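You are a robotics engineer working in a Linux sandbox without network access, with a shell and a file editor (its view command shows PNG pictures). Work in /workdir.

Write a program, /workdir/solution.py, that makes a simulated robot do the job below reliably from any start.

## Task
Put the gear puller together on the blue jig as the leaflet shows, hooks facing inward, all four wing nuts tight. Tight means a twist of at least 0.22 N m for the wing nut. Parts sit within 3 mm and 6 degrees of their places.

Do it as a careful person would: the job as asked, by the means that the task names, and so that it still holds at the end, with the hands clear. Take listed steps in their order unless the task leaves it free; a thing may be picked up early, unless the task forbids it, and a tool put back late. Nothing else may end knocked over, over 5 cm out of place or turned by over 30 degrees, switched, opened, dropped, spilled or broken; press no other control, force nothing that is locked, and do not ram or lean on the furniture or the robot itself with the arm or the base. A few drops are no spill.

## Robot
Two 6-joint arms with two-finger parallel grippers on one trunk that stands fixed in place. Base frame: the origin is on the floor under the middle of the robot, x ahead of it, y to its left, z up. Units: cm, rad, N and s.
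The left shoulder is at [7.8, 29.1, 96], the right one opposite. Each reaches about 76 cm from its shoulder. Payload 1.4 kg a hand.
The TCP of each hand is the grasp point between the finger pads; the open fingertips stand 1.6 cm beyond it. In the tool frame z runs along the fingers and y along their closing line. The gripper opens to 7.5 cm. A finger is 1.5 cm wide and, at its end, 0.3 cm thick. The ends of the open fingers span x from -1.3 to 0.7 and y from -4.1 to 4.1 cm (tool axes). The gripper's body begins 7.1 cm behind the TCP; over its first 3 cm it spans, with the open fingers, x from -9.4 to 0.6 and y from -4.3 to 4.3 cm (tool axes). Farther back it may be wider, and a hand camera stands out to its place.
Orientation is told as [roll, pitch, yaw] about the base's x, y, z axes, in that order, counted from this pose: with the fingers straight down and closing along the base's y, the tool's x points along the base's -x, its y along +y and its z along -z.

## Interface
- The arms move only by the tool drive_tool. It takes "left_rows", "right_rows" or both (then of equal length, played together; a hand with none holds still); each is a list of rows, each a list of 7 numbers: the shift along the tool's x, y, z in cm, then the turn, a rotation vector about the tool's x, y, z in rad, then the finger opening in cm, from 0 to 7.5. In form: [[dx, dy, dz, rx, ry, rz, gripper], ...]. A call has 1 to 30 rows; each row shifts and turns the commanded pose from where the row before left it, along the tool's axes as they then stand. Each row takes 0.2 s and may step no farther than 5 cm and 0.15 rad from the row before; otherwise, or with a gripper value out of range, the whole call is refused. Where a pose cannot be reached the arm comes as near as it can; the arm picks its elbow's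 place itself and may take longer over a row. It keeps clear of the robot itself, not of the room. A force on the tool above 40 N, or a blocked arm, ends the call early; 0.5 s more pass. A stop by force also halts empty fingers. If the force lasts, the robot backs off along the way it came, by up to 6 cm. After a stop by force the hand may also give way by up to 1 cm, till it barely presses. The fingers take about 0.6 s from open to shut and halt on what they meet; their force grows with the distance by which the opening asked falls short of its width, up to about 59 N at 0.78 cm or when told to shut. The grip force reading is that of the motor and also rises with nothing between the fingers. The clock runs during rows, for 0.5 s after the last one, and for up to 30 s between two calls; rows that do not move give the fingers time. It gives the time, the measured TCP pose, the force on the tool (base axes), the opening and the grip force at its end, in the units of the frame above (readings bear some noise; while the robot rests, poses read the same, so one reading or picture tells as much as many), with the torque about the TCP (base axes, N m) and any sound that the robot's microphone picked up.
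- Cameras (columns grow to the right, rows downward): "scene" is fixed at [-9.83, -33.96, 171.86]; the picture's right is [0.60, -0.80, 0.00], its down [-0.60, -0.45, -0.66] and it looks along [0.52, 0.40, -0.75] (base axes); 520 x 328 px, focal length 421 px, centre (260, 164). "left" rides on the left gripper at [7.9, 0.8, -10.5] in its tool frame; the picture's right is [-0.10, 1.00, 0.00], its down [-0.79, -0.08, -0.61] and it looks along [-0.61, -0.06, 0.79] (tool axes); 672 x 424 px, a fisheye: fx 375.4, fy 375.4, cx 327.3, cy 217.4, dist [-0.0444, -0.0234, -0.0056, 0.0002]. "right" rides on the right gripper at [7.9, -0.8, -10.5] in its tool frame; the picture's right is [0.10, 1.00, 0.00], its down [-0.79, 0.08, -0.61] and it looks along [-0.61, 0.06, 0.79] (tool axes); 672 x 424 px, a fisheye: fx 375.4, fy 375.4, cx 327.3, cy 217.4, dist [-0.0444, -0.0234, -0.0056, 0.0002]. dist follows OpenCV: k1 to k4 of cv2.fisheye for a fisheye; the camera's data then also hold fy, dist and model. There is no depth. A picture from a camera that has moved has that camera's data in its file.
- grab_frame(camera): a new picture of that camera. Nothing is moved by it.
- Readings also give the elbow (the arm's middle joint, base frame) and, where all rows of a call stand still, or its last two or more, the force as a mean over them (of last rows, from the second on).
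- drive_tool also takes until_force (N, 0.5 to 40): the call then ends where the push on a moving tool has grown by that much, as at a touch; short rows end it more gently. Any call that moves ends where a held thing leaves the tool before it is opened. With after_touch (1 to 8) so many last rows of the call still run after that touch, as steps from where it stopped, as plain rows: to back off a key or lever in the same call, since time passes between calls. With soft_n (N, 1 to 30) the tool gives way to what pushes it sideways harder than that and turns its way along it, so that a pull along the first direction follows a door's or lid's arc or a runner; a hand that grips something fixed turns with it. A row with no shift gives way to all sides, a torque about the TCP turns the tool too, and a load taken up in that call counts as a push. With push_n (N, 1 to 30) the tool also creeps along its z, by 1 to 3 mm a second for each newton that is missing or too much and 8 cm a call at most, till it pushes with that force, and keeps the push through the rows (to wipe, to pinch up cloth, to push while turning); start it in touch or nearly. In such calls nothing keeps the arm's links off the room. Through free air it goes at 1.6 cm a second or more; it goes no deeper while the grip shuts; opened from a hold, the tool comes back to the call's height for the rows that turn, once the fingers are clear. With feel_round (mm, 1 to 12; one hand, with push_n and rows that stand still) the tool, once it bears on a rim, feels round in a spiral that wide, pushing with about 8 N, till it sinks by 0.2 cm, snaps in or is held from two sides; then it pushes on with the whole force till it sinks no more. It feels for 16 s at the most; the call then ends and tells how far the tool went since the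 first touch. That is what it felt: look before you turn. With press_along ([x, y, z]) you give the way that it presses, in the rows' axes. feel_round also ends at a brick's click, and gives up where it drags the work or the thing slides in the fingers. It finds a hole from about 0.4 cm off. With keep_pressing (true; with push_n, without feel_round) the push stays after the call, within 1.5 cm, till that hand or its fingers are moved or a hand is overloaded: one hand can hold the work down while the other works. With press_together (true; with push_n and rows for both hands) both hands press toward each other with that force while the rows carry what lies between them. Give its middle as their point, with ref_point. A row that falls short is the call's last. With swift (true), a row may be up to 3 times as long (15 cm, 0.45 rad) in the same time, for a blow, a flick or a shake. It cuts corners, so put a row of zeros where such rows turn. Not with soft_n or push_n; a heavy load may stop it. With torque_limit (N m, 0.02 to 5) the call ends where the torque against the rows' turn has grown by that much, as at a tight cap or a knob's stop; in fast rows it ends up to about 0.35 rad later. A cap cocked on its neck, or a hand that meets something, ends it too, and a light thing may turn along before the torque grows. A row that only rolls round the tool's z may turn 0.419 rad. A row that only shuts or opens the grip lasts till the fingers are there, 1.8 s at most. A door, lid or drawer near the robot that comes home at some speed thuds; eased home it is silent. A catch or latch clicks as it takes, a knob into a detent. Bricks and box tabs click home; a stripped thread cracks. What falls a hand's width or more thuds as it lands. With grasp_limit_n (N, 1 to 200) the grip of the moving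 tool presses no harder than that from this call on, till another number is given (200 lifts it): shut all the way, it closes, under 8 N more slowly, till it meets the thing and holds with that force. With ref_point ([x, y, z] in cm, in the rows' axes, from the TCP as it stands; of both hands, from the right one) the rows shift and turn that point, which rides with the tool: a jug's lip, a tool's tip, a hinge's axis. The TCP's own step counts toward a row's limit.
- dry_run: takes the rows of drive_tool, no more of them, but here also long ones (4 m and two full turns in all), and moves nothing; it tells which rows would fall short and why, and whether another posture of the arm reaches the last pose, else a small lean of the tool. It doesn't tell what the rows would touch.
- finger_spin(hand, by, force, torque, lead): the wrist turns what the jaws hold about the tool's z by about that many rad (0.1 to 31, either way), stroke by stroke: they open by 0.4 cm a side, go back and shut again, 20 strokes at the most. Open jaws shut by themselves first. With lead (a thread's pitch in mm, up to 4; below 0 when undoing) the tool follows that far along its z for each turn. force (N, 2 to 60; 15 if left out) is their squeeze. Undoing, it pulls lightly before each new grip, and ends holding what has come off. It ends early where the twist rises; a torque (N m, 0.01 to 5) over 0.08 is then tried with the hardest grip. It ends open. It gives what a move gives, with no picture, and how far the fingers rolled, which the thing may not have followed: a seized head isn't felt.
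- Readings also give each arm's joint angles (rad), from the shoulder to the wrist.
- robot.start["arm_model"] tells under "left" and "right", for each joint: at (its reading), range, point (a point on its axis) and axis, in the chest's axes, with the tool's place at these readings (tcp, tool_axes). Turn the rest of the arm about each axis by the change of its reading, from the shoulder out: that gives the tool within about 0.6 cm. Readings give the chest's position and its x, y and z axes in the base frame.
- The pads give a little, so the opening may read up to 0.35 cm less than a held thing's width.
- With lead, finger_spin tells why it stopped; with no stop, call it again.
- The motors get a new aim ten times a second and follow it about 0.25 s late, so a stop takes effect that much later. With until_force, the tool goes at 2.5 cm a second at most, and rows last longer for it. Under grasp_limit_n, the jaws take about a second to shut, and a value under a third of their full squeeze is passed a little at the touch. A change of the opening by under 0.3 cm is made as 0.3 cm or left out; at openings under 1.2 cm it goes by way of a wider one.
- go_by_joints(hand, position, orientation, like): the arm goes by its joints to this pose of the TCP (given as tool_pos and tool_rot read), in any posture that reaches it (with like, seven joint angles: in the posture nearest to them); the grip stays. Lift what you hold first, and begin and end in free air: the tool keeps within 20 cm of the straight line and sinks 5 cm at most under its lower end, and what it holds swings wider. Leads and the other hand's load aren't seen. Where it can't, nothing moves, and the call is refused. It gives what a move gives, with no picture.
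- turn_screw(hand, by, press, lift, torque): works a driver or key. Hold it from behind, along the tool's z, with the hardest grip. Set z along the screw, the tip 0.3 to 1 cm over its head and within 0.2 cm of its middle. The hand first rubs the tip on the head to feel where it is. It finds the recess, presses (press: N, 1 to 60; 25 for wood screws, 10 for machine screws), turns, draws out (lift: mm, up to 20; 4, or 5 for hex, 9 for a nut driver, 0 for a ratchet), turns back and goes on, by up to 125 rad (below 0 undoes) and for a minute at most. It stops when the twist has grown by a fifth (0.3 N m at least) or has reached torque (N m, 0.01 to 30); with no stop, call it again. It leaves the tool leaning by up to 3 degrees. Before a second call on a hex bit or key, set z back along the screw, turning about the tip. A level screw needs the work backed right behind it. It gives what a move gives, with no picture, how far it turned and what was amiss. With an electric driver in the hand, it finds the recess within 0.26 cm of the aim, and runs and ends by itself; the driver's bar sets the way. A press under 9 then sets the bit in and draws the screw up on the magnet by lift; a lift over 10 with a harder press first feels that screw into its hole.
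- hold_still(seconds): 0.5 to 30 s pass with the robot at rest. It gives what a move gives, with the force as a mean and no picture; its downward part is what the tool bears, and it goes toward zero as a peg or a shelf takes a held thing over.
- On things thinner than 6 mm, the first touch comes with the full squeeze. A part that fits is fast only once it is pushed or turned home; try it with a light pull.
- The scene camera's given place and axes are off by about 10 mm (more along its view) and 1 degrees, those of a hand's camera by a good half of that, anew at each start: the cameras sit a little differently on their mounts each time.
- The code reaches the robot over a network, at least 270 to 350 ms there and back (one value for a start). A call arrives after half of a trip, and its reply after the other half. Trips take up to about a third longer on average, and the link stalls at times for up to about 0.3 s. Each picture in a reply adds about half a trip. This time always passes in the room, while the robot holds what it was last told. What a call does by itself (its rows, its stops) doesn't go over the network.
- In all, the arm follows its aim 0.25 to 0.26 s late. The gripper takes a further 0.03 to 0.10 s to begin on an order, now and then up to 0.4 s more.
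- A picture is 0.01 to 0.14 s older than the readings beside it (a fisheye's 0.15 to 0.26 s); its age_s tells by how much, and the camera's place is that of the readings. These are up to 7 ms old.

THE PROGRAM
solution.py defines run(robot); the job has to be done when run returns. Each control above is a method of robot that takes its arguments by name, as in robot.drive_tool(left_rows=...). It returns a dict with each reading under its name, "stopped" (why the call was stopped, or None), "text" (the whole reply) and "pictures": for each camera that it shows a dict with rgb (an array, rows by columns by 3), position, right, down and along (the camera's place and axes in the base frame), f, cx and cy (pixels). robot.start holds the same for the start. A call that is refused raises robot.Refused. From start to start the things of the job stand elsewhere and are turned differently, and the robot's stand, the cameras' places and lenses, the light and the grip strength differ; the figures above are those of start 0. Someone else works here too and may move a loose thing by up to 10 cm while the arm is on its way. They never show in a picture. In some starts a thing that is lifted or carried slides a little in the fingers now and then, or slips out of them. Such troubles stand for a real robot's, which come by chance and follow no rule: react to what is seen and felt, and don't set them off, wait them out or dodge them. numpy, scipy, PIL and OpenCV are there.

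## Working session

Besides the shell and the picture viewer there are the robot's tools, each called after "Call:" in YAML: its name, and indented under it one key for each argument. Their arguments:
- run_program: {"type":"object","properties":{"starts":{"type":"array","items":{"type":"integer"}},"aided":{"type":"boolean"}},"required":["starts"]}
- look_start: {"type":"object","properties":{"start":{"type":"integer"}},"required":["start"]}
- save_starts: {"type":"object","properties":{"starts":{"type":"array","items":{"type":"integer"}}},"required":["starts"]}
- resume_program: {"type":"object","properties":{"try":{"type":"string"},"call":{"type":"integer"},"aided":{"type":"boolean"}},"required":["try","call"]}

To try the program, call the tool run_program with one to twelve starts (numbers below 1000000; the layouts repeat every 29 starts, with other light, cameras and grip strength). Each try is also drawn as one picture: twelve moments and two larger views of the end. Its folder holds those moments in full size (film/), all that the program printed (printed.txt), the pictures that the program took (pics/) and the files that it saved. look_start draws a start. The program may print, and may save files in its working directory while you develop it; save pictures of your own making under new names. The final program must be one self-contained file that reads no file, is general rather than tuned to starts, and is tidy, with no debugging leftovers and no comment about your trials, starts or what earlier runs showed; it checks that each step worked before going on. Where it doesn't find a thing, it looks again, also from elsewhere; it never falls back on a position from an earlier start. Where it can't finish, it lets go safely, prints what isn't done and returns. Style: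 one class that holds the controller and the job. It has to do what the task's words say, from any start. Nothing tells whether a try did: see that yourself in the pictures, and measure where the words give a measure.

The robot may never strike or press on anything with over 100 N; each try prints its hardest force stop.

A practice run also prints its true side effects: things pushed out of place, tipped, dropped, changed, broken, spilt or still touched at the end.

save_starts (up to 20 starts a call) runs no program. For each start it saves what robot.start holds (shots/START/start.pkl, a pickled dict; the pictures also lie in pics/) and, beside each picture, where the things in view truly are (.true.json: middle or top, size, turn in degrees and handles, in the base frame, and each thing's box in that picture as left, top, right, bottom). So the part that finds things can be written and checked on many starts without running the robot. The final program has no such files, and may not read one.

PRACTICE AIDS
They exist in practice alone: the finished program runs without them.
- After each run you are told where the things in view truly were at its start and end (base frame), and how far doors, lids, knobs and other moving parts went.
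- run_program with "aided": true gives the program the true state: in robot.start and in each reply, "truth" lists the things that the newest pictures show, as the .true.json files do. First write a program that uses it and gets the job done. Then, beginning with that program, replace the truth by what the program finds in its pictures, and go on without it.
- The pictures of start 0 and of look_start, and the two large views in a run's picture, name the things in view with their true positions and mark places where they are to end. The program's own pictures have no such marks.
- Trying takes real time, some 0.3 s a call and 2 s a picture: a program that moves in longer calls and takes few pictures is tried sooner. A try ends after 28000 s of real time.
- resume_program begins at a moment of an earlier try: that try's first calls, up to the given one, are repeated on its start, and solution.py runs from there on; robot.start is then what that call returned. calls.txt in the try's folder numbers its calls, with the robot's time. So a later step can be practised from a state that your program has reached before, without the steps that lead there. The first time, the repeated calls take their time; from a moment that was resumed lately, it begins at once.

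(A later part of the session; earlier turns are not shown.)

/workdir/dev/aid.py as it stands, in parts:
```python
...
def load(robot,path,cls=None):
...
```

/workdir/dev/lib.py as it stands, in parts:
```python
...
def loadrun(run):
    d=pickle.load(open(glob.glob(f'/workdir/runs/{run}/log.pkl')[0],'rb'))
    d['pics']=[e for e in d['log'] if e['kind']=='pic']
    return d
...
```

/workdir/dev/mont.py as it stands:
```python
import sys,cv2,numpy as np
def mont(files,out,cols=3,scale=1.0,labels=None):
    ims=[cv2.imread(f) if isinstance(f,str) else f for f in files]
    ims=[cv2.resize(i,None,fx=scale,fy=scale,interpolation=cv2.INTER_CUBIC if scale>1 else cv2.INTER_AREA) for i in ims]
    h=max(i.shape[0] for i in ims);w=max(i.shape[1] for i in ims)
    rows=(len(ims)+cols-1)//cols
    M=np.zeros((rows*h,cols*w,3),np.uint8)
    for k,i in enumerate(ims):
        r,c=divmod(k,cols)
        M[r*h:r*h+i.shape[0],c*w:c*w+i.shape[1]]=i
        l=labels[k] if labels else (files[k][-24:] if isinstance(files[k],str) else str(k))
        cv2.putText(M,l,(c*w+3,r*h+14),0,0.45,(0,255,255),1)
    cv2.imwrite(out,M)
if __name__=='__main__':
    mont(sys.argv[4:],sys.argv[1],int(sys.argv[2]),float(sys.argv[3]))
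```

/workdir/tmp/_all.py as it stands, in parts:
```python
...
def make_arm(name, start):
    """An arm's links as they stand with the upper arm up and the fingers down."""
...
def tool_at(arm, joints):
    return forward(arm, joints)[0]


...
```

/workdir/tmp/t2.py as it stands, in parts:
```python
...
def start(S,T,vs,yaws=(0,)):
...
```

Call:
run_program:
  starts: [22,0,13,8]
  aided: true

```text
start 22: the program ran to its end; ended at 1415 s after 662 calls; force stops 0; side effects: none; picture: runs/027_start22/film.png
truly, at the start (base frame, cm): puller yoke middle [54.0, 40.2, 76.6], turned 84.0 degrees; puller jaw middle [28.5, 31.0, 75.5], turned 177.0 degrees; puller jaw middle [51.4, 6.0, 75.6], turned 75.0 degrees; link bolt middle [54.3, -2.1, 76.0], turned 137.0 degrees; puller link middle [48.4, -28.3, 75.9], turned 0.0 degrees; brass washer middle [32.8, -28.3, 75.8], turned -90.0 degrees; link bolt middle [45.3, -22.7, 76.0], turned -176.0 degrees; puller link middle [48.4, -34.1, 75.9], turned 0.0 degrees; brass washer middle [32.8, -34.1, 75.8], turned -90.0 degrees; link bolt middle [25.3, -21.8, 76.0], turned 66.0 degrees; puller link middle [48.4, -39.9, 75.9], turned 0.0 degrees; brass washer middle [32.8, -39.9, 75.8], turned -90.0 degrees; link bolt middle [29.2, -51.9, 76.0], turned 13.0 degrees; puller link middle [48.4, -45.7, 75.9], turned 0.0 degrees; brass washer middle [32.8, -45.7, 75.8], turned -90.0 degrees; wing nut middle [22.2, -44.9, 75.1], turned 51.0 degrees
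truly, at the end (base frame, cm): puller yoke middle [42.0, -2.0, 77.4], turned 0.0 degrees; puller jaw middle [34.9, -9.8, 77.4], turned 180.0 degrees; puller jaw middle [49.1, -9.7, 77.4], turned -1.0 degrees; link bolt middle [49.8, -4.9, 77.6], turned 115.0 degrees; puller link middle [48.0, -1.9, 76.5], turned -58.0 degrees; brass washer middle [49.8, -4.9, 78.6], turned -148.0 degrees; link bolt middle [46.0, 1.0, 77.6], turned -120.0 degrees; puller link middle [36.0, -2.0, 76.5], turned 57.0 degrees; brass washer middle [46.1, 1.0, 78.6], turned 32.0 degrees; link bolt middle [38.0, 1.0, 77.6], turned 60.0 degrees; puller link middle [47.9, -2.0, 78.2], turned -58.0 degrees; brass washer middle [38.0, 1.0, 78.6], turned 50.0 degrees; link bolt middle [34.2, -4.9, 77.6], turned 120.0 degrees; puller link middle [36.1, -2.0, 78.2], turned 57.0 degrees; brass washer middle [34.2, -4.9, 78.6], turned 46.0 degrees; wing nut middle [22.2, -44.9, 75.1], turned 51.0 degrees
Not finished: the arm was stopped.

start 0: the program ran to its end; ended at 570 s after 297 calls; force stops 0; side effects: none; picture: runs/027_start0/film.png
truly, at the start (base frame, cm): puller yoke middle [57.0, 56.4, 76.6], turned -27.0 degrees; puller jaw middle [37.2, 49.9, 75.5], turned 175.0 degrees; puller jaw middle [25.2, 32.3, 74.6], turned 3.0 degrees; link bolt middle [32.0, 11.3, 76.0], turned 89.0 degrees; puller link middle [53.4, -8.3, 75.9], turned 0.0 degrees; brass washer middle [37.8, -8.3, 75.8], turned -90.0 degrees; link bolt middle [46.2, -2.3, 76.0], turned 155.0 degrees; puller link middle [53.4, -14.1, 75.9], turned 0.0 degrees; brass washer middle [37.8, -14.1, 75.8], turned -90.0 degrees; link bolt middle [66.5, -22.9, 76.0], turned 145.0 degrees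; puller link middle [53.4, -19.9, 75.9], turned 0.0 degrees; brass washer middle [37.8, -19.9, 75.8], turned -90.0 degrees; link bolt middle [62.7, -2.7, 76.0], turned -11.0 degrees; puller link middle [53.4, -25.7, 75.9], turned 0.0 degrees; brass washer middle [37.8, -25.7, 75.8], turned -90.0 degrees; wing nut middle [33.5, 27.0, 75.1], turned 146.0 degrees
truly, at the end (base frame, cm): puller yoke middle [57.0, 56.4, 76.6], turned -27.0 degrees; puller jaw middle [37.2, 49.9, 75.5], turned 175.0 degrees; puller jaw middle [25.2, 32.3, 74.6], turned 3.0 degrees; link bolt middle [54.8, 15.1, 77.6], turned 120.0 degrees; puller link middle [53.4, -8.3, 75.9], turned 0.0 degrees; brass washer middle [37.8, -8.3, 75.8], turned -90.0 degrees; link bolt middle [45.8, 9.7, 75.7], turned -130.0 degrees; puller link middle [53.4, -14.1, 75.9], turned 0.0 degrees; brass washer middle [37.8, -14.1, 75.8], turned -90.0 degrees; link bolt middle [69.1, -26.1, 76.0], turned 118.0 degrees; puller link middle [53.4, -19.9, 75.9], turned 0.0 degrees; brass washer middle [37.8, -19.9, 75.8], turned -90.0 degrees; link bolt middle [51.0, 21.0, 77.6], turned 3.0 degrees; puller link middle [53.4, -25.7, 75.9], turned 0.0 degrees; brass washer middle [37.8, -25.7, 75.8], turned -90.0 degrees; wing nut middle [33.5, 27.0, 75.1], turned 146.0 degrees
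Not finished: a pose is out of reach.

start 13: the program ran to its end; ended at 1425 s after 757 calls; force stops 0; side effects: none; picture: runs/027_start13/film.png
truly, at the start (base frame, cm): puller yoke middle [40.5, 11.9, 76.7], turned -54.0 degrees; puller jaw middle [31.3, 35.7, 75.5], turned 177.0 degrees; puller jaw middle [38.6, 35.3, 75.5], turned -3.0 degrees; link bolt middle [39.0, -47.5, 74.7], turned 4.0 degrees; puller link middle [48.4, -23.3, 75.9], turned 0.0 degrees; brass washer middle [32.8, -23.3, 75.8], turned -90.0 degrees; link bolt middle [32.4, -49.7, 76.0], turned 177.0 degrees; puller link middle [48.4, -29.1, 75.9], turned 0.0 degrees; brass washer middle [32.8, -29.1, 75.8], turned -90.0 degrees; link bolt middle [40.9, -50.2, 76.0], turned -165.0 degrees; puller link middle [48.4, -34.9, 75.9], turned 0.0 degrees; brass washer middle [32.8, -34.9, 75.8], turned -90.0 degrees; link bolt middle [35.7, -55.2, 76.0], turned -6.0 degrees; puller link middle [48.4, -40.7, 75.9], turned 0.0 degrees; brass washer middle [32.8, -40.7, 75.8], turned -90.0 degrees; wing nut middle [23.0, -10.3, 75.1], turned 39.0 degrees
truly, at the end (base frame, cm): puller yoke middle [42.0, 2.9, 77.4], turned 0.0 degrees; puller jaw middle [34.9, -4.7, 77.4], turned -179.0 degrees; puller jaw middle [49.2, -4.8, 77.4], turned 1.0 degrees; link bolt middle [34.2, 0.1, 77.6], turned -120.0 degrees; puller link middle [36.0, 3.0, 76.5], turned 57.0 degrees; brass washer middle [49.8, 0.1, 78.6], turned -151.0 degrees; link bolt middle [46.0, 6.0, 77.6], turned -120.0 degrees; puller link middle [47.9, 3.0, 76.5], turned 123.0 degrees; brass washer middle [49.8, 0.1, 78.8], turned -149.0 degrees; link bolt middle [49.8, 0.1, 77.6], turned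 -120.0 degrees; puller link middle [36.0, 3.0, 78.2], turned 57.0 degrees; brass washer middle [49.3, -0.2, 79.5], turned 30.0 degrees; link bolt middle [38.0, 6.0, 77.6], turned 60.0 degrees; puller link middle [47.8, 3.1, 78.2], turned 123.0 degrees; brass washer middle [45.8, 5.8, 79.4], turned 44.0 degrees; wing nut middle [23.0, -10.3, 75.1], turned 39.0 degrees
Not finished: no way was found to bring a washer to its place.

start 8: the program ran to its end; ended at 1604 s after 733 calls; force stops 0; side effects: none; picture: runs/027_start8/film.png
truly, at the start (base frame, cm): puller yoke middle [54.9, 29.6, 76.7], turned 95.0 degrees; puller jaw middle [46.3, 48.5, 75.5], turned -179.0 degrees; puller jaw middle [75.1, 44.0, 75.3], turned 98.0 degrees; link bolt middle [54.7, 14.9, 77.0], turned -121.0 degrees; puller link middle [65.3, -6.9, 75.9], turned 0.0 degrees; brass washer middle [49.7, -7.1, 75.8], turned -90.0 degrees; link bolt middle [38.8, 11.5, 76.0], turned -177.0 degrees; puller link middle [65.3, -12.7, 75.9], turned 0.0 degrees; brass washer middle [49.7, -12.9, 75.8], turned -90.0 degrees; link bolt middle [63.0, -34.9, 76.0], turned 89.0 degrees; puller link middle [65.4, -18.5, 75.9], turned 0.0 degrees; brass washer middle [49.8, -18.7, 75.8], turned -90.0 degrees; link bolt middle [44.2, -1.0, 74.7], turned 114.0 degrees; puller link middle [65.4, -24.3, 75.9], turned 0.0 degrees; brass washer middle [49.8, -24.5, 75.8], turned -90.0 degrees; wing nut middle [40.0, 7.2, 75.1], turned -176.0 degrees
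truly, at the end (base frame, cm): puller yoke middle [53.5, 48.5, 76.6], turned -180.0 degrees; puller jaw middle [46.3, 48.5, 75.5], turned -179.0 degrees; puller jaw middle [75.1, 44.0, 75.3], turned 98.0 degrees; link bolt middle [64.8, 15.1, 77.6], turned -119.0 degrees; puller link middle [65.3, -6.9, 75.9], turned 0.0 degrees; brass washer middle [49.7, -7.1, 75.8], turned -90.0 degrees; link bolt middle [61.0, 21.0, 77.6], turned -179.0 degrees; puller link middle [65.3, -12.7, 75.9], turned 0.0 degrees; brass washer middle [49.7, -12.9, 75.8], turned -90.0 degrees; link bolt middle [53.0, 21.0, 77.6], turned 1.0 degrees; puller link middle [65.4, -18.5, 75.9], turned 0.0 degrees; brass washer middle [49.8, -18.7, 75.8], turned -90.0 degrees; link bolt middle [44.2, -1.0, 74.7], turned 114.0 degrees; puller link middle [65.4, -24.3, 75.9], turned 0.0 degrees; brass washer middle [49.8, -24.5, 75.8], turned -90.0 degrees; wing nut middle [40.0, 7.2, 75.1], turned -176.0 degrees
Not finished: a bolt could not be put in its place.
```

```bash
cd /workdir; for s in 22 0 13 8; do echo "== $s"; grep -n -B1 -E '!!' runs/027_start$s/log.txt | cut -c1-200 | grep -v '^--' | head -24; done; grep '####' runs/027_start22/log.txt | awk '{printf "%s/%s ",$6,$8}'
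```

```text
== 22
424-558 shut 1.88 1.80 30.20
425:!! 559 drive_tool stopped in row 6 (right hand): the torque grew by the amount asked; the commanded pose is now the measured one []
432-565 === move nut nut right True 0.34 [19.9, -39.6, 73.9] 10.06 1.88 1172.50
433:!! 566 drive_tool None ["row 24 (row 24: the arm would meet the robot's body; short by 0.8 cm and 0.052 rad)"]
434:567 !! trouble the arm was stopped
460-575 === move nut nut right True 0.81 [19.9, -39.7, 74.0] 10.03 1.88 1200.00
461:!! 576 drive_tool None ["row 2 (row 2: the arm would meet the robot's body; short by 1.1 cm and 0.105 rad)"]
462:577 !! trouble the arm was stopped
488-583 === move nut nut right True 0.43 [19.8, -39.6, 74.3] 10.15 1.88 1215.50
489:!! 584 drive_tool None ["row 1 (row 1: the arm would meet the robot's body; short by 0.4 cm and 0.052 rad)"]
490:585 !! trouble the arm was stopped
515-591 === move nut nut right True 1.57 [19.8, -39.6, 74.3] 9.99 1.88 1230.60
516:!! 592 drive_tool None ["row 29 (row 29: the arm would meet the robot's body; short by 0.3 cm and 0.035 rad)"]
517:593 !! trouble the arm was stopped
543-601 === move nut nut right True 1.69 [19.9, -39.6, 74.1] 9.96 1.88 1254.50
544:!! 602 drive_tool None ["row 2 (row 2: the arm would meet the robot's body; short by 1.1 cm and 0.105 rad)"]
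545:603 !! trouble the arm was stopped
571-611 === move nut nut right True 1.19 [19.8, -39.6, 74.3] 10.13 1.88 1282.20
572:!! 612 drive_tool None ["row 30 (row 30: the arm would meet the robot's body; short by 0.7 cm and 0.052 rad)"]
573:613 !! trouble the arm was stopped
599-621 === move nut nut right True 1.25 [19.9, -39.7, 74.1] 19.90 1.88 1307.90
600:!! 622 drive_tool None ["row 1 (row 1: the arm would meet the robot's body; short by 0.3 cm and 0.017 rad)"]
601:623 !! trouble the arm was stopped
627-631 === move nut nut right True 1.34 [19.8, -39.6, 74.3] 14.92 1.88 1334.70
== 0
98-137 held bolt 0.55 [  0.2  -0.3   0.3 | -0.4  -0.1   0.1] 0.82
99:!! 138 drive_tool stopped in row 10 (left hand): the held thing left the tool; the commanded pose is now the measured one []
100:139 !! trouble a bolt slipped
142-180 shut 1.00 1.55 59.00
143:181 !! trouble a bolt was missed
228-270 held bolt 0.35 [  2.8  -5.8   5.2 | -3.0  -1.5   0.5] 0.82
229:270 !! trouble a bolt sits wrongly in the fingers
256-294 shut 1.00 0.00 44.10
257:295 !! trouble a bolt was missed
== 13
302-357 === move link link left True 0.88 [21.7, 15.4, 74.1] 10.10 2.40 704.60
303:!! 358 drive_tool None ["row 2 (row 2: the arm would meet the robot's body; short by 1.0 cm and 0.017 rad)"]
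304:359 !! trouble the arm was stopped
533-670 confirm washer 0.60 [ -0.1  -0.0   4.5 |  0.1  -0.0   0.0]
534:670 !! trouble a washer is not on its seat
569-702 confirm washer 0.46 [ -0.4   0.0   6.2 | -0.1  -0.2   0.0]
570:702 !! trouble a washer is not on its seat
== 8
136-166 held bolt 0.75 [ -1.7   2.5   1.5 |  3.5   2.1  -0.4] 0.83
137:166 !! trouble a pose is out of reach
169-188 held bolt 0.65 [  0.1   0.8   1.2 |  0.8  -1.9  -0.5] 0.83
170:188 !! trouble a pose is out of reach
202-207 held bolt 0.74 [ -1.9  -0.6   0.5 | -0.1   3.8  -0.6] 0.82
203:207 !! trouble a pose is out of reach
236-227 held bolt 0.75 [ -0.7  -2.1   0.9 | -3.2   1.6  -0.7] 0.82
237:227 !! trouble a pose is out of reach
269-250 held bolt 0.68 [  1.1   0.2   1.3 | -2.4  -2.2  -0.6] 0.82
270:250 !! trouble a pose is out of reach
303-271 held bolt 0.62 [  1.5   0.6   0.7 |  0.0  -4.4  -0.1] 0.82
304:271 !! trouble a pose is out of reach
337-291 held bolt 0.68 [  1.0   0.7   1.5 |  0.2  -2.5  -0.3] 0.82
338:291 !! trouble a pose is out of reach
371-310 held bolt 0.67 [  2.8   0.5   1.7 |  1.0  -6.5 -20.9] 0.83
372:310 !! trouble a pose is out of reach
412-345 confirm bolt 0.36 [  0.0  -0.1   4.4 |  0.4  -0.1  -0.0]
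413:345 !! trouble a bolt is not on its seat
471-364 refit bolt 0.41 [-16.0  -1.8  -4.3 | -1.7  -3.5   7.2]
472:364 !! trouble a bolt is not where it was
627-426 refit bolt 0.38 [-13.1  -5.3   9.5 |-10.0   1.8 -13.4]
628:426 !! trouble a bolt is not where it was
742-455 refit bolt 0.23 [  4.8   5.2 -40.9 |  8.6   0.0   1.0]
743:455 !! trouble a bolt is not where it was
216.7/43 336.8/51 374.1/53 404.8/54 441.8/56 472.2/56 508.9/58 546.8/60 593.1/61 635.2/62 671.0/63 704.0/64 750.2/65 780.0/66 818.3/68 857.1/70 1172.5/74 
```

```bash
cd /workdir; awk '/seat 15/,/seat 16/' runs/027_start22/log.txt | cut -c1-150 | grep -v -E 'swung|jig|shut' | head -70; grep confirm runs/027_start22/log.txt | cut -c1-80
```

```text
######## seat 15 nut t 857.1 cpu 70
440 === move nut nut right True 0.18 [37.6, -40.9, 74.7] 9.96 1.88 857.10
442 refit nut 0.78 [ -1.7   1.6   0.0 | -0.1  -0.0  -0.4]
446 reach 0.73 [  0.3   0.7  -0.7 | -0.0   0.5  -0.1]
450 held nut 0.72 [ -0.1  -0.2  -0.1 | -0.8  -0.0   0.3] 1.77
453 held nut 0.68 [  0.2  -0.1  -0.0 |  0.5  -0.5  -0.5] 1.77
456 aimed [  1.0  -2.9  15.0 | -0.5   0.2  -0.2]
457 tap [  0.9   1.5   6.4 |  0.2   0.5   0.2]
458 tap [  1.3   0.2   6.6 |  0.1   0.5  -0.1]
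459 tap [  1.0   1.1   6.7 |  0.1   0.5   0.2]
460 tap [  1.6  -0.1   6.8 |  0.2   0.5  -0.1]
461 twisted [  0.5  -2.1   5.9 | -0.0  -0.2 -163.0]
463 wobble 0.08
466 nut 0.72 [  0.2  -0.1   8.6 |  0.0  -0.1  92.7] off [  1.2   0.3   2.0 | -0.3   0.2   1.2]
466 stroke 0 right 12 1.88 1.30 9.79
472 twisted True 0.14 [0.02, -0.13, 0.1] [  0.8   1.4  -0.8 |  0.0  -0.2 -179.2]
475 nut 0.71 [  0.2   0.1   7.7 | -0.2   0.1 -86.3] off [  0.5  -0.4  -0.2 |  0.0  -0.3   0.3]
475 stroke 1 right 12 1.88 1.30 9.84
481 twisted True 0.17 [0.03, -0.08, 0.09] [  0.2  -0.7  -1.0 |  0.1  -0.7 -179.1]
484 nut 0.72 [  0.3   0.2   7.0 |  0.1   0.2  94.7] off [  1.1  -0.5   0.5 | -0.1  -0.1   0.1]
484 stroke 2 right 12 1.88 1.30 9.80
490 twisted True 0.15 [0.03, -0.03, 0.06] [ -1.3   0.2  -1.2 | -0.4  -0.5 -179.1]
493 nut 0.73 [  0.2   0.2   6.3 | -0.1   0.2 -84.5] off [  1.4   0.9   0.1 |  0.5   0.0  -0.2]
493 stroke 3 right 12 1.88 1.30 9.90
497 twisted True 0.15 [-0.05, 0.0, 0.08] [ -0.9   2.3  -0.8 | -0.1  -0.3 -178.9]
500 nut 0.72 [  0.3   0.1   5.6 |  0.1   0.1  96.5] off [ -1.9  -0.3   0.2 | -0.1   0.0  -0.1]
500 stroke 4 right 12 1.88 1.30 9.87
504 twisted True 0.20 [0.07, -0.03, 0.07] [ -0.5   2.1  -1.0 | -0.1  -0.3 -178.7]
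507 nut 0.75 [  0.3   0.2   4.8 | -0.2   0.1 -82.3] off [  1.1   0.3  -0.1 |  0.2  -0.1   0.1]
507 stroke 5 right 12 1.88 0.80 9.87
511 twisted True 0.15 [-0.01, -0.01, 0.08] [  0.3  -0.4  -0.8 | -0.2  -0.0 -179.3]
514 nut 0.73 [  0.2   0.0   3.9 |  0.1   0.1  99.3] off [ -0.4   0.6   0.3 | -0.2   0.3   0.7]
514 stroke 6 right 12 1.88 0.80 9.83
520 twisted True 0.11 [-0.03, -0.08, 0.07] [ -0.1   1.2  -1.2 |  0.3  -0.1 -179.3]
523 nut 0.76 [  0.3   0.0   3.3 | -0.0   0.1 -80.4] off [  1.0   0.2   0.5 | -0.2  -0.2  -0.2]
523 stroke 7 right 12 1.88 0.80 9.85
527 twisted True 0.13 [-0.05, -0.06, 0.06] [ -0.5   0.8  -1.0 | -0.1  -0.6 -179.1]
530 nut 0.75 [  0.2  -0.0   2.4 |  0.1  -0.0 100.5] off [ -1.2   0.1   0.5 | -0.1  -0.2  -0.1]
530 stroke 8 right 12 1.88 0.80 9.99
535 twisted True 0.09 [-0.02, -0.11, 0.07] [ -0.7   2.5  -1.2 |  0.2  -0.2 -179.3]
538 nut 0.75 [  0.3   0.0   1.5 | -0.1   0.1 -79.4] off [  1.9   0.5   0.3 | -0.2   0.1  -0.5]
538 stroke 9 right 12 1.88 0.80 9.98
543 twisted True 0.10 [-0.04, -0.04, 0.08] [ -0.8   1.8  -1.2 |  0.3  -0.3 -179.2]
546 nut 0.71 [  0.2   0.0   1.1 |  0.2   0.1 101.2] off [ -1.6  -0.2   0.7 |  0.3   0.0  -0.2]
546 stroke 10 right 12 1.88 0.80 9.78
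552 twisted True 0.17 [-0.02, -0.11, 0.2] [ -1.2   1.7  -0.2 |  0.7  -0.4 -178.7]
555 nut 0.57 [  0.2   0.1   0.1 | -0.0  -0.2 -64.0] off [  3.0   1.0  -0.5 | -0.3  -0.2  13.6]
555 stroke 11 right 12 1.88 0.80 9.63
!! 559 drive_tool stopped in row 6 (right hand): the torque grew by the amount asked; the commanded pose is now the measured one []
560 twisted False -0.17 [0.09, -0.11, -0.01] [ -1.1   2.2  -0.2 | -0.1   0.0 -22.3]
561 proof 0.42 [0.17, -0.07, 0.46] [ -1.5   2.1  -0.3 | -0.2   0.1 -25.1]
564 nut 0.68 [  0.3  -0.1   0.3 |  0.1  -0.1 118.2] off [  1.4   2.4   0.6 | -1.1   0.3 -152.9]
STATE s16 565
######## seat 16 nut t 1172.5 cpu 74
159 confirm bolt 0.72 [ -0.0  -0.1   0.3 | -0.1  -0.0   0.0]
179 confirm bolt 0.70 [ -0.0  -0.1   0.0 |  0.2   0.3   0.1]
197 confirm bolt 0.75 [  0.0  -0.0   0.1 | -0.2   0.1   0.0]
216 confirm bolt 0.74 [ -0.2   0.1   0.2 | -0.0  -0.1   0.0]
233 confirm link 0.78 [  0.1  -0.9   1.0 |  0.8  -0.2  -0.1]
255 confirm link 0.85 [ -0.3   0.3  -0.4 | -0.1  -0.9   0.3]
274 confirm yoke 0.70 [ -0.5   0.2   0.7 |  0.0   0.4  -0.1]
300 confirm jaw 0.77 [  0.0  -0.3  -0.1 | -0.3  -0.7  -0.5]
323 confirm jaw 0.82 [ -0.4  -0.2  -0.5 |  0.1   1.2   0.3]
342 confirm link 0.86 [  0.2  -0.3   1.6 |  0.3   0.3  -0.6]
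360 confirm link 0.91 [ -0.2   0.1   0.3 |  0.2  -0.6   1.1]
387 confirm washer 0.69 [  0.4  -0.0  -0.3 |  0.4   0.1  -0.0]
402 confirm washer 0.56 [ -0.1  -0.0   1.8 |  0.3  -0.1   0.0]
421 confirm washer 0.67 [  0.1  -0.0   0.5 | -0.2  -0.0   0.0]
440 confirm washer 0.77 [ -0.0   0.0   0.4 | -0.2  -0.0  -0.0]
```

View /workdir/runs/027_start22/film.png

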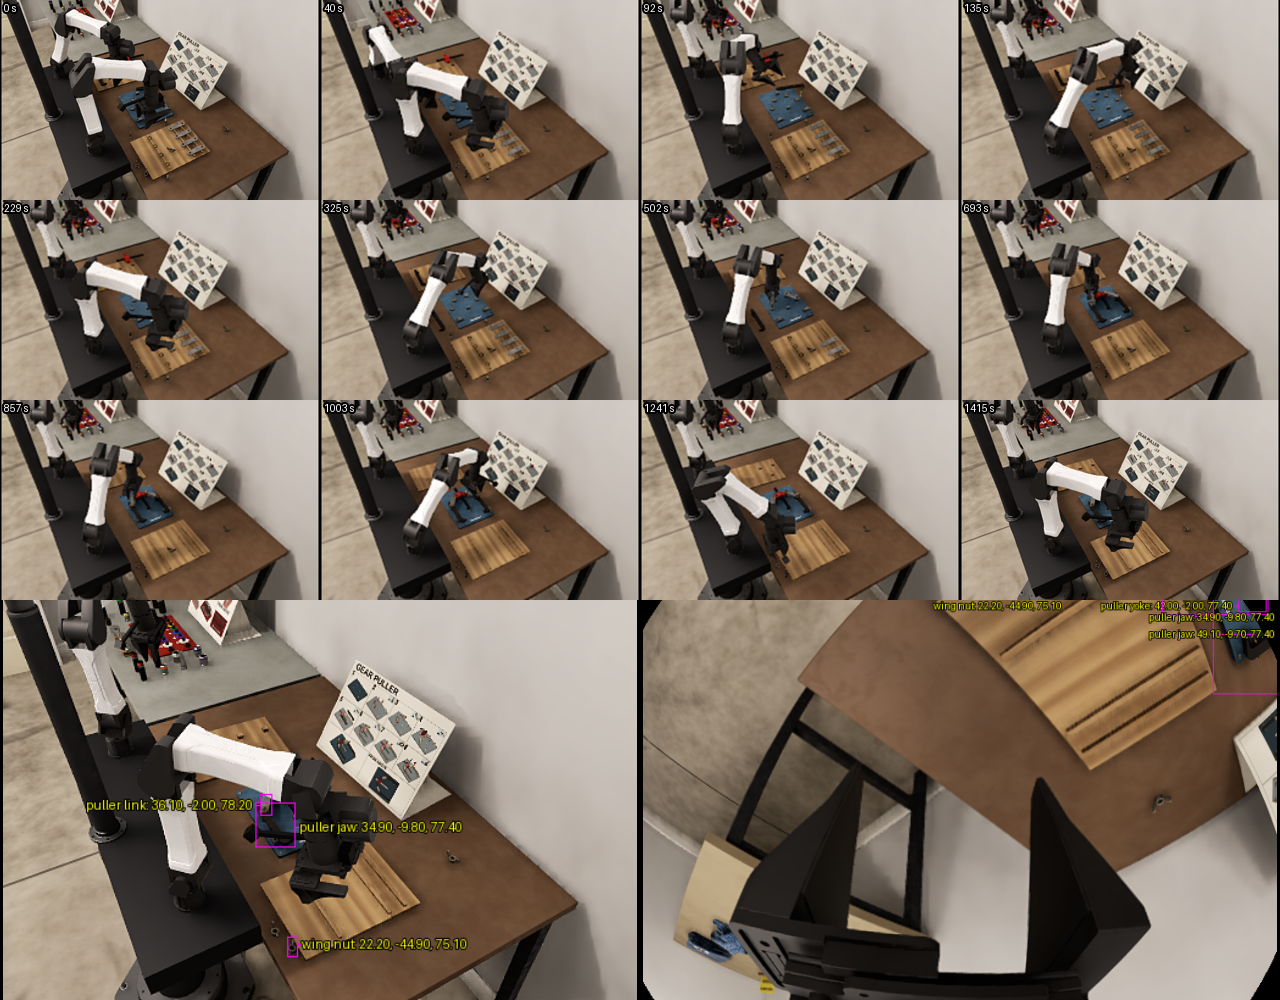

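```bash
cd /workdir; sed -n '88,150p' runs/027_start0/log.txt | cut -c1-170 | grep -v -E 'jig|review'; echo ....;  sed -n '215,262p' runs/027_start0/log.txt | cut -c1-170 | grep -v -E 'jig|review'
```

```text
121 identify [24.  70.6] []
121 identify [59.2 23.4] []
121 identify [56.4 29. ] []
121 identify [46.8 60.6] []
121 === move bolt bolt left True 2.88 [62.9, -2.7, 73.9] 45.11 1.00 236.70
123 refit bolt 0.60 [ -0.4  -9.3  -0.1 |  0.0  -0.2  -0.3]
123 === move bolt bolt left True 0.16 [46.3, -2.4, 74.0] 15.07 1.00 245.10
125 refit bolt 0.70 [  5.2  -0.2  -0.0 |  0.2   0.0  -1.5]
134 reach 1.58 [  0.0   1.1   2.0 |  0.1   0.0  -0.2]
135 shut 1.00 0.82 59.40
137 held bolt 0.55 [  0.2  -0.3   0.3 | -0.4  -0.1   0.1] 0.82
!! 138 drive_tool stopped in row 10 (left hand): the held thing left the tool; the commanded pose is now the measured one []
139 !! trouble a bolt slipped
147 identify [46.8  9. ] ['bolt t96 m0.59 r0.83', 'bolt t96 m0.59 r0.84']
147 identify [41.2  0.2] ['bolt t96 m0.16 r0.08', 'bolt t96 m0.20 r0.11']
147 identify [ 47.6 -15.8] []
147 identify [55.6 39.8] []
147 identify [41.6 -5.8] []
147 identify [44.8  1.4] []
147 identify [48.   1.4] []
147 identify [42.8 37.4] []
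147 identify [56.8 35. ] ['bolt t96 m0.17 r0.06', 'bolt t96 m0.20 r0.07']
147 identify [55.2  0.6] []
147 identify [56.4 41. ] []
147 identify [52.4 50.2] []
147 identify [ 42.  -17.8] []
147 identify [ 41.6 -19. ] []
147 identify [ 24.8 -10.2] []
147 identify [54.   0.6] []
147 identify [61.2 35.4] ['bolt t96 m0.23 r0.08', 'bolt t96 m0.23 r0.09']
147 identify [ 51.2 -10.6] []
147 identify [52.8 35. ] []
147 identify [60.8 49. ] []
147 identify [ 24.  -13.8] []
147 identify [50.8 -9.4] []
147 identify [ 24.  -16.6] []
147 === move bolt bolt left True 0.16 [32.2, 11.2, 74.1] 14.97 1.00 283.10
149 refit bolt 0.65 [  0.6  -0.8  -0.1 |  0.2   0.1   2.2]
158 reach 0.80 [  0.4   0.2  -1.1 |  0.7   0.1  -0.3]
159 shut 1.00 0.82 58.60
161 held bolt 0.61 [ -0.3   1.5   0.1 |  2.8   0.6  -0.4] 0.82
164 held bolt 0.56 [  0.2  -0.1  -0.1 | -0.3  -0.5  -0.2] 0.82
164 aimed [ -1.5  -1.4  10.2 | -0.4   0.9  -0.3]
165 tap [ -0.8  -2.7   1.7 |  0.1   0.7  -0.3]
166 sunk [ -0.4  -0.1   1.1 |  0.2   0.7   0.2]
169 confirm bolt 0.61 [  0.1   0.1   0.4 |  0.3   0.5   0.0]
STATE s1 169
######## seat 1 bolt t 321.6 cpu 50
169 === move bolt bolt left True 3.10 [63.6, -3.3, 73.9] 45.12 1.00 321.60
171 refit bolt 0.62 [  1.4   1.9   0.0 |  0.1  -0.1   0.2]
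179 reach 5.78 [  7.3   1.1   2.4 | -0.2   0.3   0.0]
180 shut 1.00 1.55 59.00
181 !! trouble a bolt was missed
189 identify [62.4 -2.6] ['bolt t0 m0.60 r0.71', 'bolt t0 m0.60 r0.72']
189 identify [ 51.2 -15.4] ['bolt* t122 m0.26 r0.10', 'bolt* t121 m0.24 r0.08']
189 identify [ 51.2 -22.2] ['bolt* t116 m0.31 r0.15', 'bolt* t116 m0.24 r0.11']
....
248 tap [ -1.1   2.2   5.2 | -0.3  -0.1   0.6]
249 shaken [ -1.7  -1.5   3.7 |  0.0  -0.1  -0.5]
250 tap [ -1.1   1.3   2.8 |  0.0  -0.1  -0.2]
251 shaken [ -0.9   1.0   1.0 |  0.4  -0.1  -0.6]
252 sunk [ -1.5   0.1   0.5 |  0.2   0.0  -0.5]
255 confirm bolt 0.61 [ -0.0   0.0   0.1 |  0.3  -0.5   0.0]
STATE s2 255
######## seat 2 bolt t 492.6 cpu 61
255 === move bolt bolt right True 2.15 [66.7, -23.2, 74.0] 40.00 1.00 492.60
258 refit bolt 0.71 [ -3.5   1.0   0.0 | -0.0   0.1   0.9]
267 reach 9.49 [-11.3  -7.9  -5.3 | -1.6  -0.2   0.0]
268 shut 1.00 0.82 59.40
270 held bolt 0.35 [  2.8  -5.8   5.2 | -3.0  -1.5   0.5] 0.82
270 !! trouble a bolt sits wrongly in the fingers
282 identify [ 69.2 -26.6] ['bolt t0 m0.48 r0.62', 'bolt t0 m0.48 r0.57']
282 identify [58.   2.2] []
282 identify [ 51.2 -24.2] []
282 identify [ 49.2 -17. ] []
282 identify [ 50.  -23.8] []
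282 identify [58.4 18.6] []
282 identify [58.4 15. ] []
282 identify [ 52.4 -43.4] []
282 identify [ 52.  -37.8] []
282 identify [ 52.4 -42.2] []
282 identify [57.6 -1. ] []
282 identify [58.4  9. ] []
282 identify [53.2 24.6] []
282 identify [ 58.8 -19. ] []
282 identify [ 51.2 -17.8] []
282 identify [ 54.4 -22.2] []
282 identify [58.4 28.6] []
282 identify [53.6 28.6] []
282 identify [ 59.2 -28.6] []
282 identify [ 72.  -27.4] ['bolt t0 m0.48 r0.62', 'bolt t0 m0.48 r0.57']
282 identify [ 73.6 -23.8] ['bolt t0 m0.34 r0.32', 'bolt t0 m0.49 r0.59']
282 identify [ 58.4 -26.2] []
282 identify [ 55.2 -11.8] []
282 === move bolt bolt right True 2.73 [69.1, -26.3, 74.0] 39.98 1.00 539.90
284 refit bolt 0.68 [ -1.5  -4.7   0.1 |  0.1   0.1   0.3]
293 reach 5.26 [ -8.7  -1.4  -1.3 | -1.7   2.2   0.4]
294 shut 1.00 0.00 44.10
295 !! trouble a bolt was missed
END 570.0 cpu 69.528255161
```

```bash
cd /workdir; grep -E '===|###' runs/027_start8/log.txt | cut -c1-120 | head -30; sed -n '395,475p' runs/027_start8/log.txt | cut -c1-170 | grep -v -E 'jig|review'
```

```text
######## seat 0 bolt t 174.9 cpu 49
87 === move bolt yoke left False 5.32 [51.5, 29.3, 76.5] 10.46 1.31 174.90
113 === move bolt bolt left True 1.42 [54.2, 14.9, 75.1] 30.25 1.00 228.60
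######## seat 1 bolt t 259.9 cpu 54
133 === move bolt bolt left True 0.48 [38.2, 11.6, 74.0] 20.10 1.00 259.90
######## seat 2 bolt t 296.0 cpu 55
157 === move bolt bolt right True 5.25 [62.7, -34.9, 74.0] 50.01 1.00 296.00
178 === move bolt bolt right True 5.04 [62.6, -34.8, 74.0] 50.02 1.00 333.90
200 === move bolt bolt right True 5.25 [62.6, -34.7, 74.1] 50.12 1.00 370.50
219 === move bolt bolt right True 5.45 [62.6, -34.6, 74.1] 50.10 1.00 405.00
239 === move bolt bolt right True 5.48 [62.6, -34.9, 74.0] 50.17 1.00 440.70
262 === move bolt bolt right True 5.37 [62.7, -34.9, 74.0] 50.18 1.00 478.90
283 === move bolt bolt right True 5.46 [62.6, -35.1, 74.0] 50.05 1.00 516.50
303 === move bolt bolt right True 5.86 [62.5, -35.1, 74.1] 54.87 1.00 554.80
322 === move bolt bolt right True 5.90 [62.6, -35.0, 74.0] 50.01 1.00 591.40
360 === move bolt bolt left True 0.40 [53.6, 21.1, 76.1] 16.17 1.00 666.00
362 === move bolt bolt left True 0.41 [52.0, 22.0, 76.1] 16.33 1.00 679.50
424 === move bolt bolt left True 0.54 [53.8, 19.9, 76.4] 13.63 1.00 808.90
452 === move bolt bolt right False 10.83 [32.2, -17.4, 74.9] 35.00 1.00 888.40
469 === move bolt bolt left True 3.78 [55.0, 27.6, 75.7] -0.07 1.00 939.70
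486 === move bolt bolt right False 9.72 [48.9, -3.3, 75.8] 45.01 1.00 984.50
497 === move bolt bolt left True 1.05 [53.5, 23.1, 76.5] -5.39 1.00 1017.60
500 === move bolt bolt left True 1.07 [52.1, 21.7, 76.5] -5.37 1.00 1035.50
562 === move bolt bolt left True 0.53 [53.3, 20.2, 76.4] 18.17 1.00 1164.00
590 === move bolt bolt left False 11.70 [48.1, -3.5, 75.7] 34.99 1.00 1243.10
606 === move bolt bolt left False 16.47 [51.5, 20.1, 77.1] 0.00 1.00 1283.70
616 === move bolt bolt left False 11.02 [48.7, -3.5, 75.7] 34.95 1.00 1310.10
632 === move bolt bolt left True 0.97 [53.6, 21.9, 75.4] 4.42 1.00 1344.10
634 === move bolt bolt left True 0.49 [52.3, 21.6, 75.4] 7.82 1.00 1355.40
656 === move bolt bolt left False 15.64 [48.1, -3.5, 75.7] 45.00 1.00 1402.10
322 identify [65.6 -9.4] []
322 identify [55.6 -3. ] []
322 identify [54.4 -1. ] []
322 identify [ 51.2 -27.8] []
322 identify [47.6 -3.4] []
322 identify [50.  -5.4] []
322 === move bolt bolt right True 5.90 [62.6, -35.0, 74.0] 50.01 1.00 591.40
324 refit bolt 0.73 [ -0.2   0.1   0.0 |  0.2   0.0  -2.6]
331 reach 0.86 [  0.9  -0.8  -0.3 | -0.3  -1.4   0.4]
332 shut 1.00 0.83 58.80
334 held bolt 0.62 [ -1.1   0.9   1.4 |  1.1  -0.9  -0.3] 0.83
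337 held bolt 0.64 [ -1.2  -0.0   0.2 | -0.2   0.2   0.1] 0.83
340 aimed [ -2.4  -2.5   6.3 | -0.4  -0.1  -0.8]
341 tap [ -2.7  -0.1  -0.8 | -0.3  -1.1   0.3]
342 sunk [ -1.3  -1.1   0.7 |  0.2  -1.4   0.1]
345 confirm bolt 0.36 [  0.0  -0.1   4.4 |  0.4  -0.1  -0.0]
345 !! trouble a bolt is not on its seat
354 identify [43.6 -4.2] []
354 identify [46.  -4.6] []
354 identify [46.8  0.6] []
354 identify [46.8 -1. ] []
354 identify [ 51.2 -15. ] []
354 identify [46.4 -2.6] []
354 identify [44.8 -2.6] []
354 identify [38.   5.4] []
354 identify [ 42.8 -11. ] []
354 identify [ 42.8 -12.6] []
354 identify [52.4 -4.2] []
354 identify [50.4 -3. ] []
354 identify [41.2 -2.6] ['bolt* t117 m0.23 r0.12', 'bolt* t117 m0.33 r0.16']
354 identify [ 57.2 -28.6] []
354 identify [46.4 35.4] []
354 identify [53.2 21.4] ['bolt* t27 m0.28 r0.17', 'bolt* t24 m0.28 r0.15']
354 identify [50.4 42.6] []
354 identify [68.4 51. ] []
354 identify [56.4 -4.2] ['bolt* t40 m0.15 r0.04', 'bolt* t40 m0.16 r0.05']
354 identify [51.2 44.2] []
354 identify [49.6  0.6] []
354 identify [56.  36.2] []
354 identify [51.2  0.6] ['bolt t96 m0.20 r0.11', 'bolt t96 m0.18 r0.13']
354 identify [55.2 -2.6] ['bolt* t103 m0.19 r0.09', 'bolt* t101 m0.25 r0.10']
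360 identify [43.6 -4.2] ['bolt t96 m0.26 r0.20', 'bolt t96 m0.27 r0.12']
360 identify [46.8 -4.2] ['bolt t96 m0.26 r0.20', 'bolt t96 m0.27 r0.12']
360 identify [52.4 -4.2] ['bolt t96 m0.15 r0.07', 'bolt t96 m0.18 r0.06']
360 identify [46.4 -1.4] ['bolt t96 m0.28 r0.24', 'bolt t96 m0.26 r0.11']
360 identify [ 55.6 -24.2] ['bolt t96 m0.16 r0.07', 'bolt t96 m0.10 r0.04']
360 identify [46.8  0.6] ['bolt t0 m0.22 r0.15', 'bolt t0 m0.23 r0.10']
360 identify [46.8 -8.6] []
360 identify [ 56.  -25.8] ['bolt* t100 m0.22 r0.10', 'bolt* t101 m0.21 r0.09']
360 identify [ 51.2 -14.2] []
360 identify [ 52.  -16.6] []
360 identify [ 42.4 -13.4] []
360 identify [ 58.8 -23.8] ['bolt t96 m0.16 r0.08', 'bolt t96 m0.15 r0.08']
360 identify [56.4 -4.2] []
360 identify [ 59.2 -25.8] ['bolt t96 m0.17 r0.09', 'bolt t96 m0.15 r0.08']
360 identify [41.2 -2.6] ['bolt* t118 m0.21 r0.09', 'bolt* t119 m0.29 r0.11']
360 identify [53.6 21.8] ['bolt* t26 m0.32 r0.20', 'bolt* t25 m0.38 r0.28']
360 identify [ 56.8 -28.2] []
360 identify [32.8  5.4] []
360 identify [49.6 -3. ] ['bolt* t98 m0.22 r0.10', 'bolt* t97 m0.25 r0.10']
360 identify [66.8 16.2] []
360 identify [66.8  7.8] []
360 identify [38.   5.4] []
360 identify [32.8 13. ] []
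360 === move bolt bolt left True 0.40 [53.6, 21.1, 76.1] 16.17 1.00 666.00
362 refit bolt 0.46 [ 14.1   8.6   6.7 |  4.6   7.5 -19.1]
362 === move bolt bolt left True 0.41 [52.0, 22.0, 76.1] 16.33 1.00 679.50
364 refit bolt 0.41 [-16.0  -1.8  -4.3 | -1.7  -3.5   7.2]
364 !! trouble a bolt is not where it was
372 identify [43.2 -4.6] []
```

```bash
cd /workdir; cat > dev/moves.py <<'E'
exec(open('/workdir/dev/lib.py').read())
d=loadrun(sys.argv[1]); a,b=map(int,sys.argv[2:4]); A={n:make_arm(n,pickle.load(open('/workdir/shots/0/start.pkl','rb'))) for n in ('left','right')}
for e in d['log']:
    if e['kind']=='pic': A[e['h']].error=e['error']
    if e['kind']=='move' and a<=e['n']<=b:
        T=tool_at(A[e['h']],e['q'])
        print(e['n'],e['h'][0],'p',T[:3,3].round(2),'q',e['q'].round(2),'dq',np.round((e['q']-e['q0'])*1e3).astype(int),'lag',np.round((e['aim']-e['q'])*1e3).astype(int),'F',e['F'],e['op'])
E
python3 dev/moves.py 027_start0 172 180; python3 dev/moves.py 027_start0 259 268;  python3 dev/moves.py 027_start0 285 294; python3 dev/moves.py 027_start0 126 135
```

```text
172 l p [61.44 -2.21 78.62] q [0.54 1.18 0.94 0.27 1.64 0.06] dq [  -4  105 -107   -4    5   -3] lag [ -3  23  -8 -32  19 -13] F [-8.4, 3.9, 1.4] 2.84
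173 l p [61.54 -2.13 78.76] q [0.54 1.18 0.94 0.26 1.66 0.07] dq [ 3 -1  0 -1 18  1] lag [ 0 -8  4 -1 14  0] F [-0.4, 1.7, 0.0] 2.84
174 l p [62.84 -2.87 76.27] q [0.53 1.33 0.72 0.33 1.63 0.06] dq [  -7  152 -212   69  -27  -10] lag [ -5  18 -15  20 -12 -14] F [-8.1, 4.3, 2.4] 2.84
175 l p [62.98 -2.75 77.1 ] q [0.53 1.31 0.74 0.33 1.66 0.06] dq [  2 -21  16  -4  20   2] lag [  0 -35 -12   0  14  -1] F [8.0, -5.1, -1.6] 2.84
176 l p [62.73 -2.68 76.67] q [0.53 1.31 0.75 0.33 1.65 0.08] dq [ 0  1 11 -1  0 19] lag [ 0 -7 -7 -1 -1 16] F [6.7, -3.5, 0.0] 2.84
177 l p [63.11 -2.92 76.77] q [0.53 1.31 0.76 0.29 1.65 0.06] dq [  0  -1  12 -38  -7 -18] lag [  0  -7  -9  -6 -17 -16] F [7.2, -3.7, -0.7] 2.84
178 l p [63.01 -2.93 76.53] q [0.53 1.31 0.77 0.28 1.64 0.06] dq [-1  1  7 -6 -7  0] lag [  0  -8  -4   6 -14   1] F [2.3, -2.4, -1.0] 2.84
179 l p [62.72 -2.67 76.3 ] q [0.53 1.31 0.77 0.31 1.64 0.06] dq [-1  1 -4 23  3  4] lag [  0  -8 -37  30   1  19] F [-1.7, 0.0, -1.2] 2.84
180 l p [62.71 -2.64 76.27] q [0.53 1.31 0.77 0.3  1.64 0.06] dq [-1 -1  3 -2 -2 -2] lag [ 0 -6  1  2  2  1] F [2.3, -2.0, -0.1] 1.55
259 r p [ 64.96 -24.52  78.4 ] q [ 0.07  1.04  1.16  0.3   1.38 -0.29] dq [ -1  86 -65 -23 -10 -17] lag [  7  -4  27 -48 -20  -3] F [-5.2, 0.3, 1.4] 2.84
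260 r p [ 64.78 -24.76  78.85] q [ 0.06  1.04  1.13  0.34  1.37 -0.29] dq [ -7  -3 -21  41 -11   3] lag [  5 -51  19  10 -26  22] F [-3.2, 0.1, -2.2] 2.84
261 r p [ 65.65 -24.8   80.08] q [ 0.05  1.04  1.09  0.35  1.34 -0.28] dq [ -9   2 -42  14 -26   4] lag [  6  -5  40 -17 -25  19] F [-8.8, 0.4, 1.0] 2.84
262 r p [ 66.58 -24.39  76.91] q [ 0.07  1.13  1.04  0.3   1.4  -0.27] dq [ 20  91 -49 -50  52  10] lag [ 14   8  19 -39  17  22] F [-5.2, -0.9, 1.8] 2.84
263 r p [ 66.73 -23.96  77.64] q [ 0.07  1.13  1.01  0.33  1.35 -0.27] dq [ -6   2 -30  29 -47   3] lag [  3  -7  28   7 -25  17] F [-7.1, -0.4, 0.3] 2.84
264 r p [ 66.77 -24.42  78.04] q [ 0.07  1.13  0.98  0.38  1.4  -0.27] dq [  6   1 -29  42  51  -1] lag [16 -5 27 12 20 -1] F [-7.2, -0.7, 1.1] 2.84
265 r p [ 66.85 -23.99  78.26] q [ 0.07  1.13  0.98  0.37  1.35 -0.27] dq [ -6   0  -2  -5 -49   0] lag [  4  -4  57 -44 -25   0] F [-1.0, 0.2, 1.2] 2.84
266 r p [ 66.93 -24.48  78.14] q [ 0.07  1.13  0.98  0.37  1.4  -0.29] dq [  6   0   0   2  49 -18] lag [16 -4 45 -2 21 -5] F [-0.6, 0.2, 1.2] 2.84
267 r p [ 66.84 -24.03  78.22] q [ 0.07  1.13  0.98  0.37  1.35 -0.28] dq [ -7   1   0  -2 -51   7] lag [  4  -5  56 -42 -23  25] F [-1.2, -1.1, 0.9] 2.84
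268 r p [ 67.65 -24.51  79.2 ] q [ 0.06  1.13  0.96  0.37  1.35 -0.28] dq [ -9   0 -28   2   0  -1] lag [ 6 -4 26 -2  2 -1] F [-9.1, 0.0, 0.7] 0.82
285 r p [ 67.65 -27.02  78.23] q [0.08 1.13 1.   0.32 1.69 0.09] dq [ -10  124 -125   -7  -11  -12] lag [  7  -2  10 -14 -22  -1] F [-8.2, -0.2, 0.9] 2.81
286 r p [ 67.53 -26.77  78.95] q [0.08 1.13 0.96 0.38 1.66 0.1 ] dq [ -5  -2 -35  54 -33   6] lag [  3 -59  33   3 -21  20] F [-2.6, -0.2, -1.5] 2.81
287 r p [ 67.87 -27.11  79.68] q [0.08 1.13 0.93 0.4  1.7  0.1 ] dq [  5   3 -34  26  40   0] lag [11 -6 32  4 17 21] F [-8.1, -0.8, 0.5] 2.81
288 r p [ 69.49 -26.98  76.44] q [0.08 1.28 0.77 0.41 1.69 0.1 ] dq [  -1  145 -156    2   -7    2] lag [ 10 -27  72 -61 -24  16] F [-7.6, -0.9, 0.5] 2.81
289 r p [ 69.34 -26.78  77.36] q [0.08 1.27 0.73 0.47 1.66 0.1 ] dq [ -3  -2 -42  61 -27  -3] lag [  1 -59  40   8 -26   1] F [-4.2, 0.4, -0.9] 2.81
290 r p [ 69.36 -26.65  77.86] q [0.08 1.28 0.7  0.5  1.66 0.1 ] dq [  0   4 -31  33  -7   0] lag [ -1  -7  29   5 -26  -1] F [-11.2, 0.1, 1.4] 2.81
291 r p [ 69.4  -26.97  77.92] q [0.08 1.28 0.69 0.51 1.67 0.1 ] dq [ -1   4 -11   9  17   0] lag [  2  -8  46 -11  13   0] F [-8.3, 0.1, 0.4] 2.81
292 r p [ 69.45 -26.75  77.86] q [0.08 1.3  0.66 0.53 1.65 0.1 ] dq [ -3  13 -26  17 -23   1] lag [  0 -17  62 -18 -26  19] F [-9.8, -1.1, 0.6] 2.81
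293 r p [ 69.42 -26.75  77.8 ] q [0.07 1.3  0.66 0.53 1.65 0.1 ] dq [-1  2 -2  2 -3  0] lag [  1  -5  36  -2 -25  -2] F [-9.8, -0.4, 1.1] 2.81
294 r p [ 70.41 -26.87  78.87] q [0.07 1.32 0.59 0.55 1.65 0.1 ] dq [ -2  20 -69  17   3   0] lag [  1 -25  67 -18  -1   0] F [-9.6, -0.2, 0.3] 0.0
126 l p [45.43 -2.12 79.38] q [ 0.68  1.03  1.01  0.86  1.55 -0.02] dq [  2  77 -25 -46  -7 -21] lag [  3  28 -28 -16 -13 -19] F [-5.2, 4.9, 0.6] 2.81
127 l p [45.44 -2.3  79.43] q [ 0.67  1.03  1.02  0.85  1.54 -0.02] dq [ -1  -1   1  -5 -12   0] lag [ -2  -3 -11 -15 -14   0] F [-1.7, 1.8, 0.5] 2.81
128 l p [45.62 -2.23 79.45] q [ 0.68  1.03  1.02  0.85  1.56 -0.02] dq [ 1  0  0 -4 14  0] lag [  1  -3 -10 -13  19  -1] F [-0.5, -0.3, 0.2] 2.81
129 l p [46.14 -2.52 76.88] q [ 0.68  1.1   0.98  0.82  1.57 -0.01] dq [  1  73 -37 -31   9   2] lag [  3  24 -25 -13  15  -4] F [-4.6, 4.6, 1.1] 2.81
130 l p [46.01 -2.72 76.97] q [ 0.68  1.1   0.98  0.82  1.55 -0.01] dq [ -1  -2   0   0 -16   0] lag [ -2  -4  -9   7 -19  -1] F [0.5, -0.5, 0.7] 2.81
131 l p [46.16 -2.55 76.98] q [ 0.68  1.1   0.98  0.82  1.57 -0.01] dq [ 1  0  0  0 17  0] lag [ 2 -4 -9  5 15 -1] F [-1.7, 2.1, -0.5] 2.81
132 l p [46.05 -2.69 76.98] q [ 0.67  1.1   0.98  0.82  1.55 -0.01] dq [ -2   0   0   0 -17   0] lag [  0  -4 -10   5 -15  -1] F [-0.7, -0.4, 0.8] 2.81
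133 l p [46.05 -2.69 76.98] q [ 0.68  1.1   0.98  0.82  1.55 -0.02] dq [ 1  0  0  0  2 -2] lag [ -1  -4  -9   5   1 -19] F [-1.2, 1.4, -0.4] 2.81
134 l p [46.17 -2.6  76.99] q [ 0.68  1.1   0.98  0.82  1.56 -0.02] dq [ 0  1 -2  0 10  0] lag [ 1 -5 -8  5 15  0] F [-2.3, 1.1, -0.3] 2.81
135 l p [46.16 -2.58 77.  ] q [ 0.67  1.1   0.98  0.81  1.56 -0.01] dq [-1 -1  1  0 -2  2] lag [  0  -3 -11   6  -1  -3] F [0.3, -0.8, 0.6] 0.82
```

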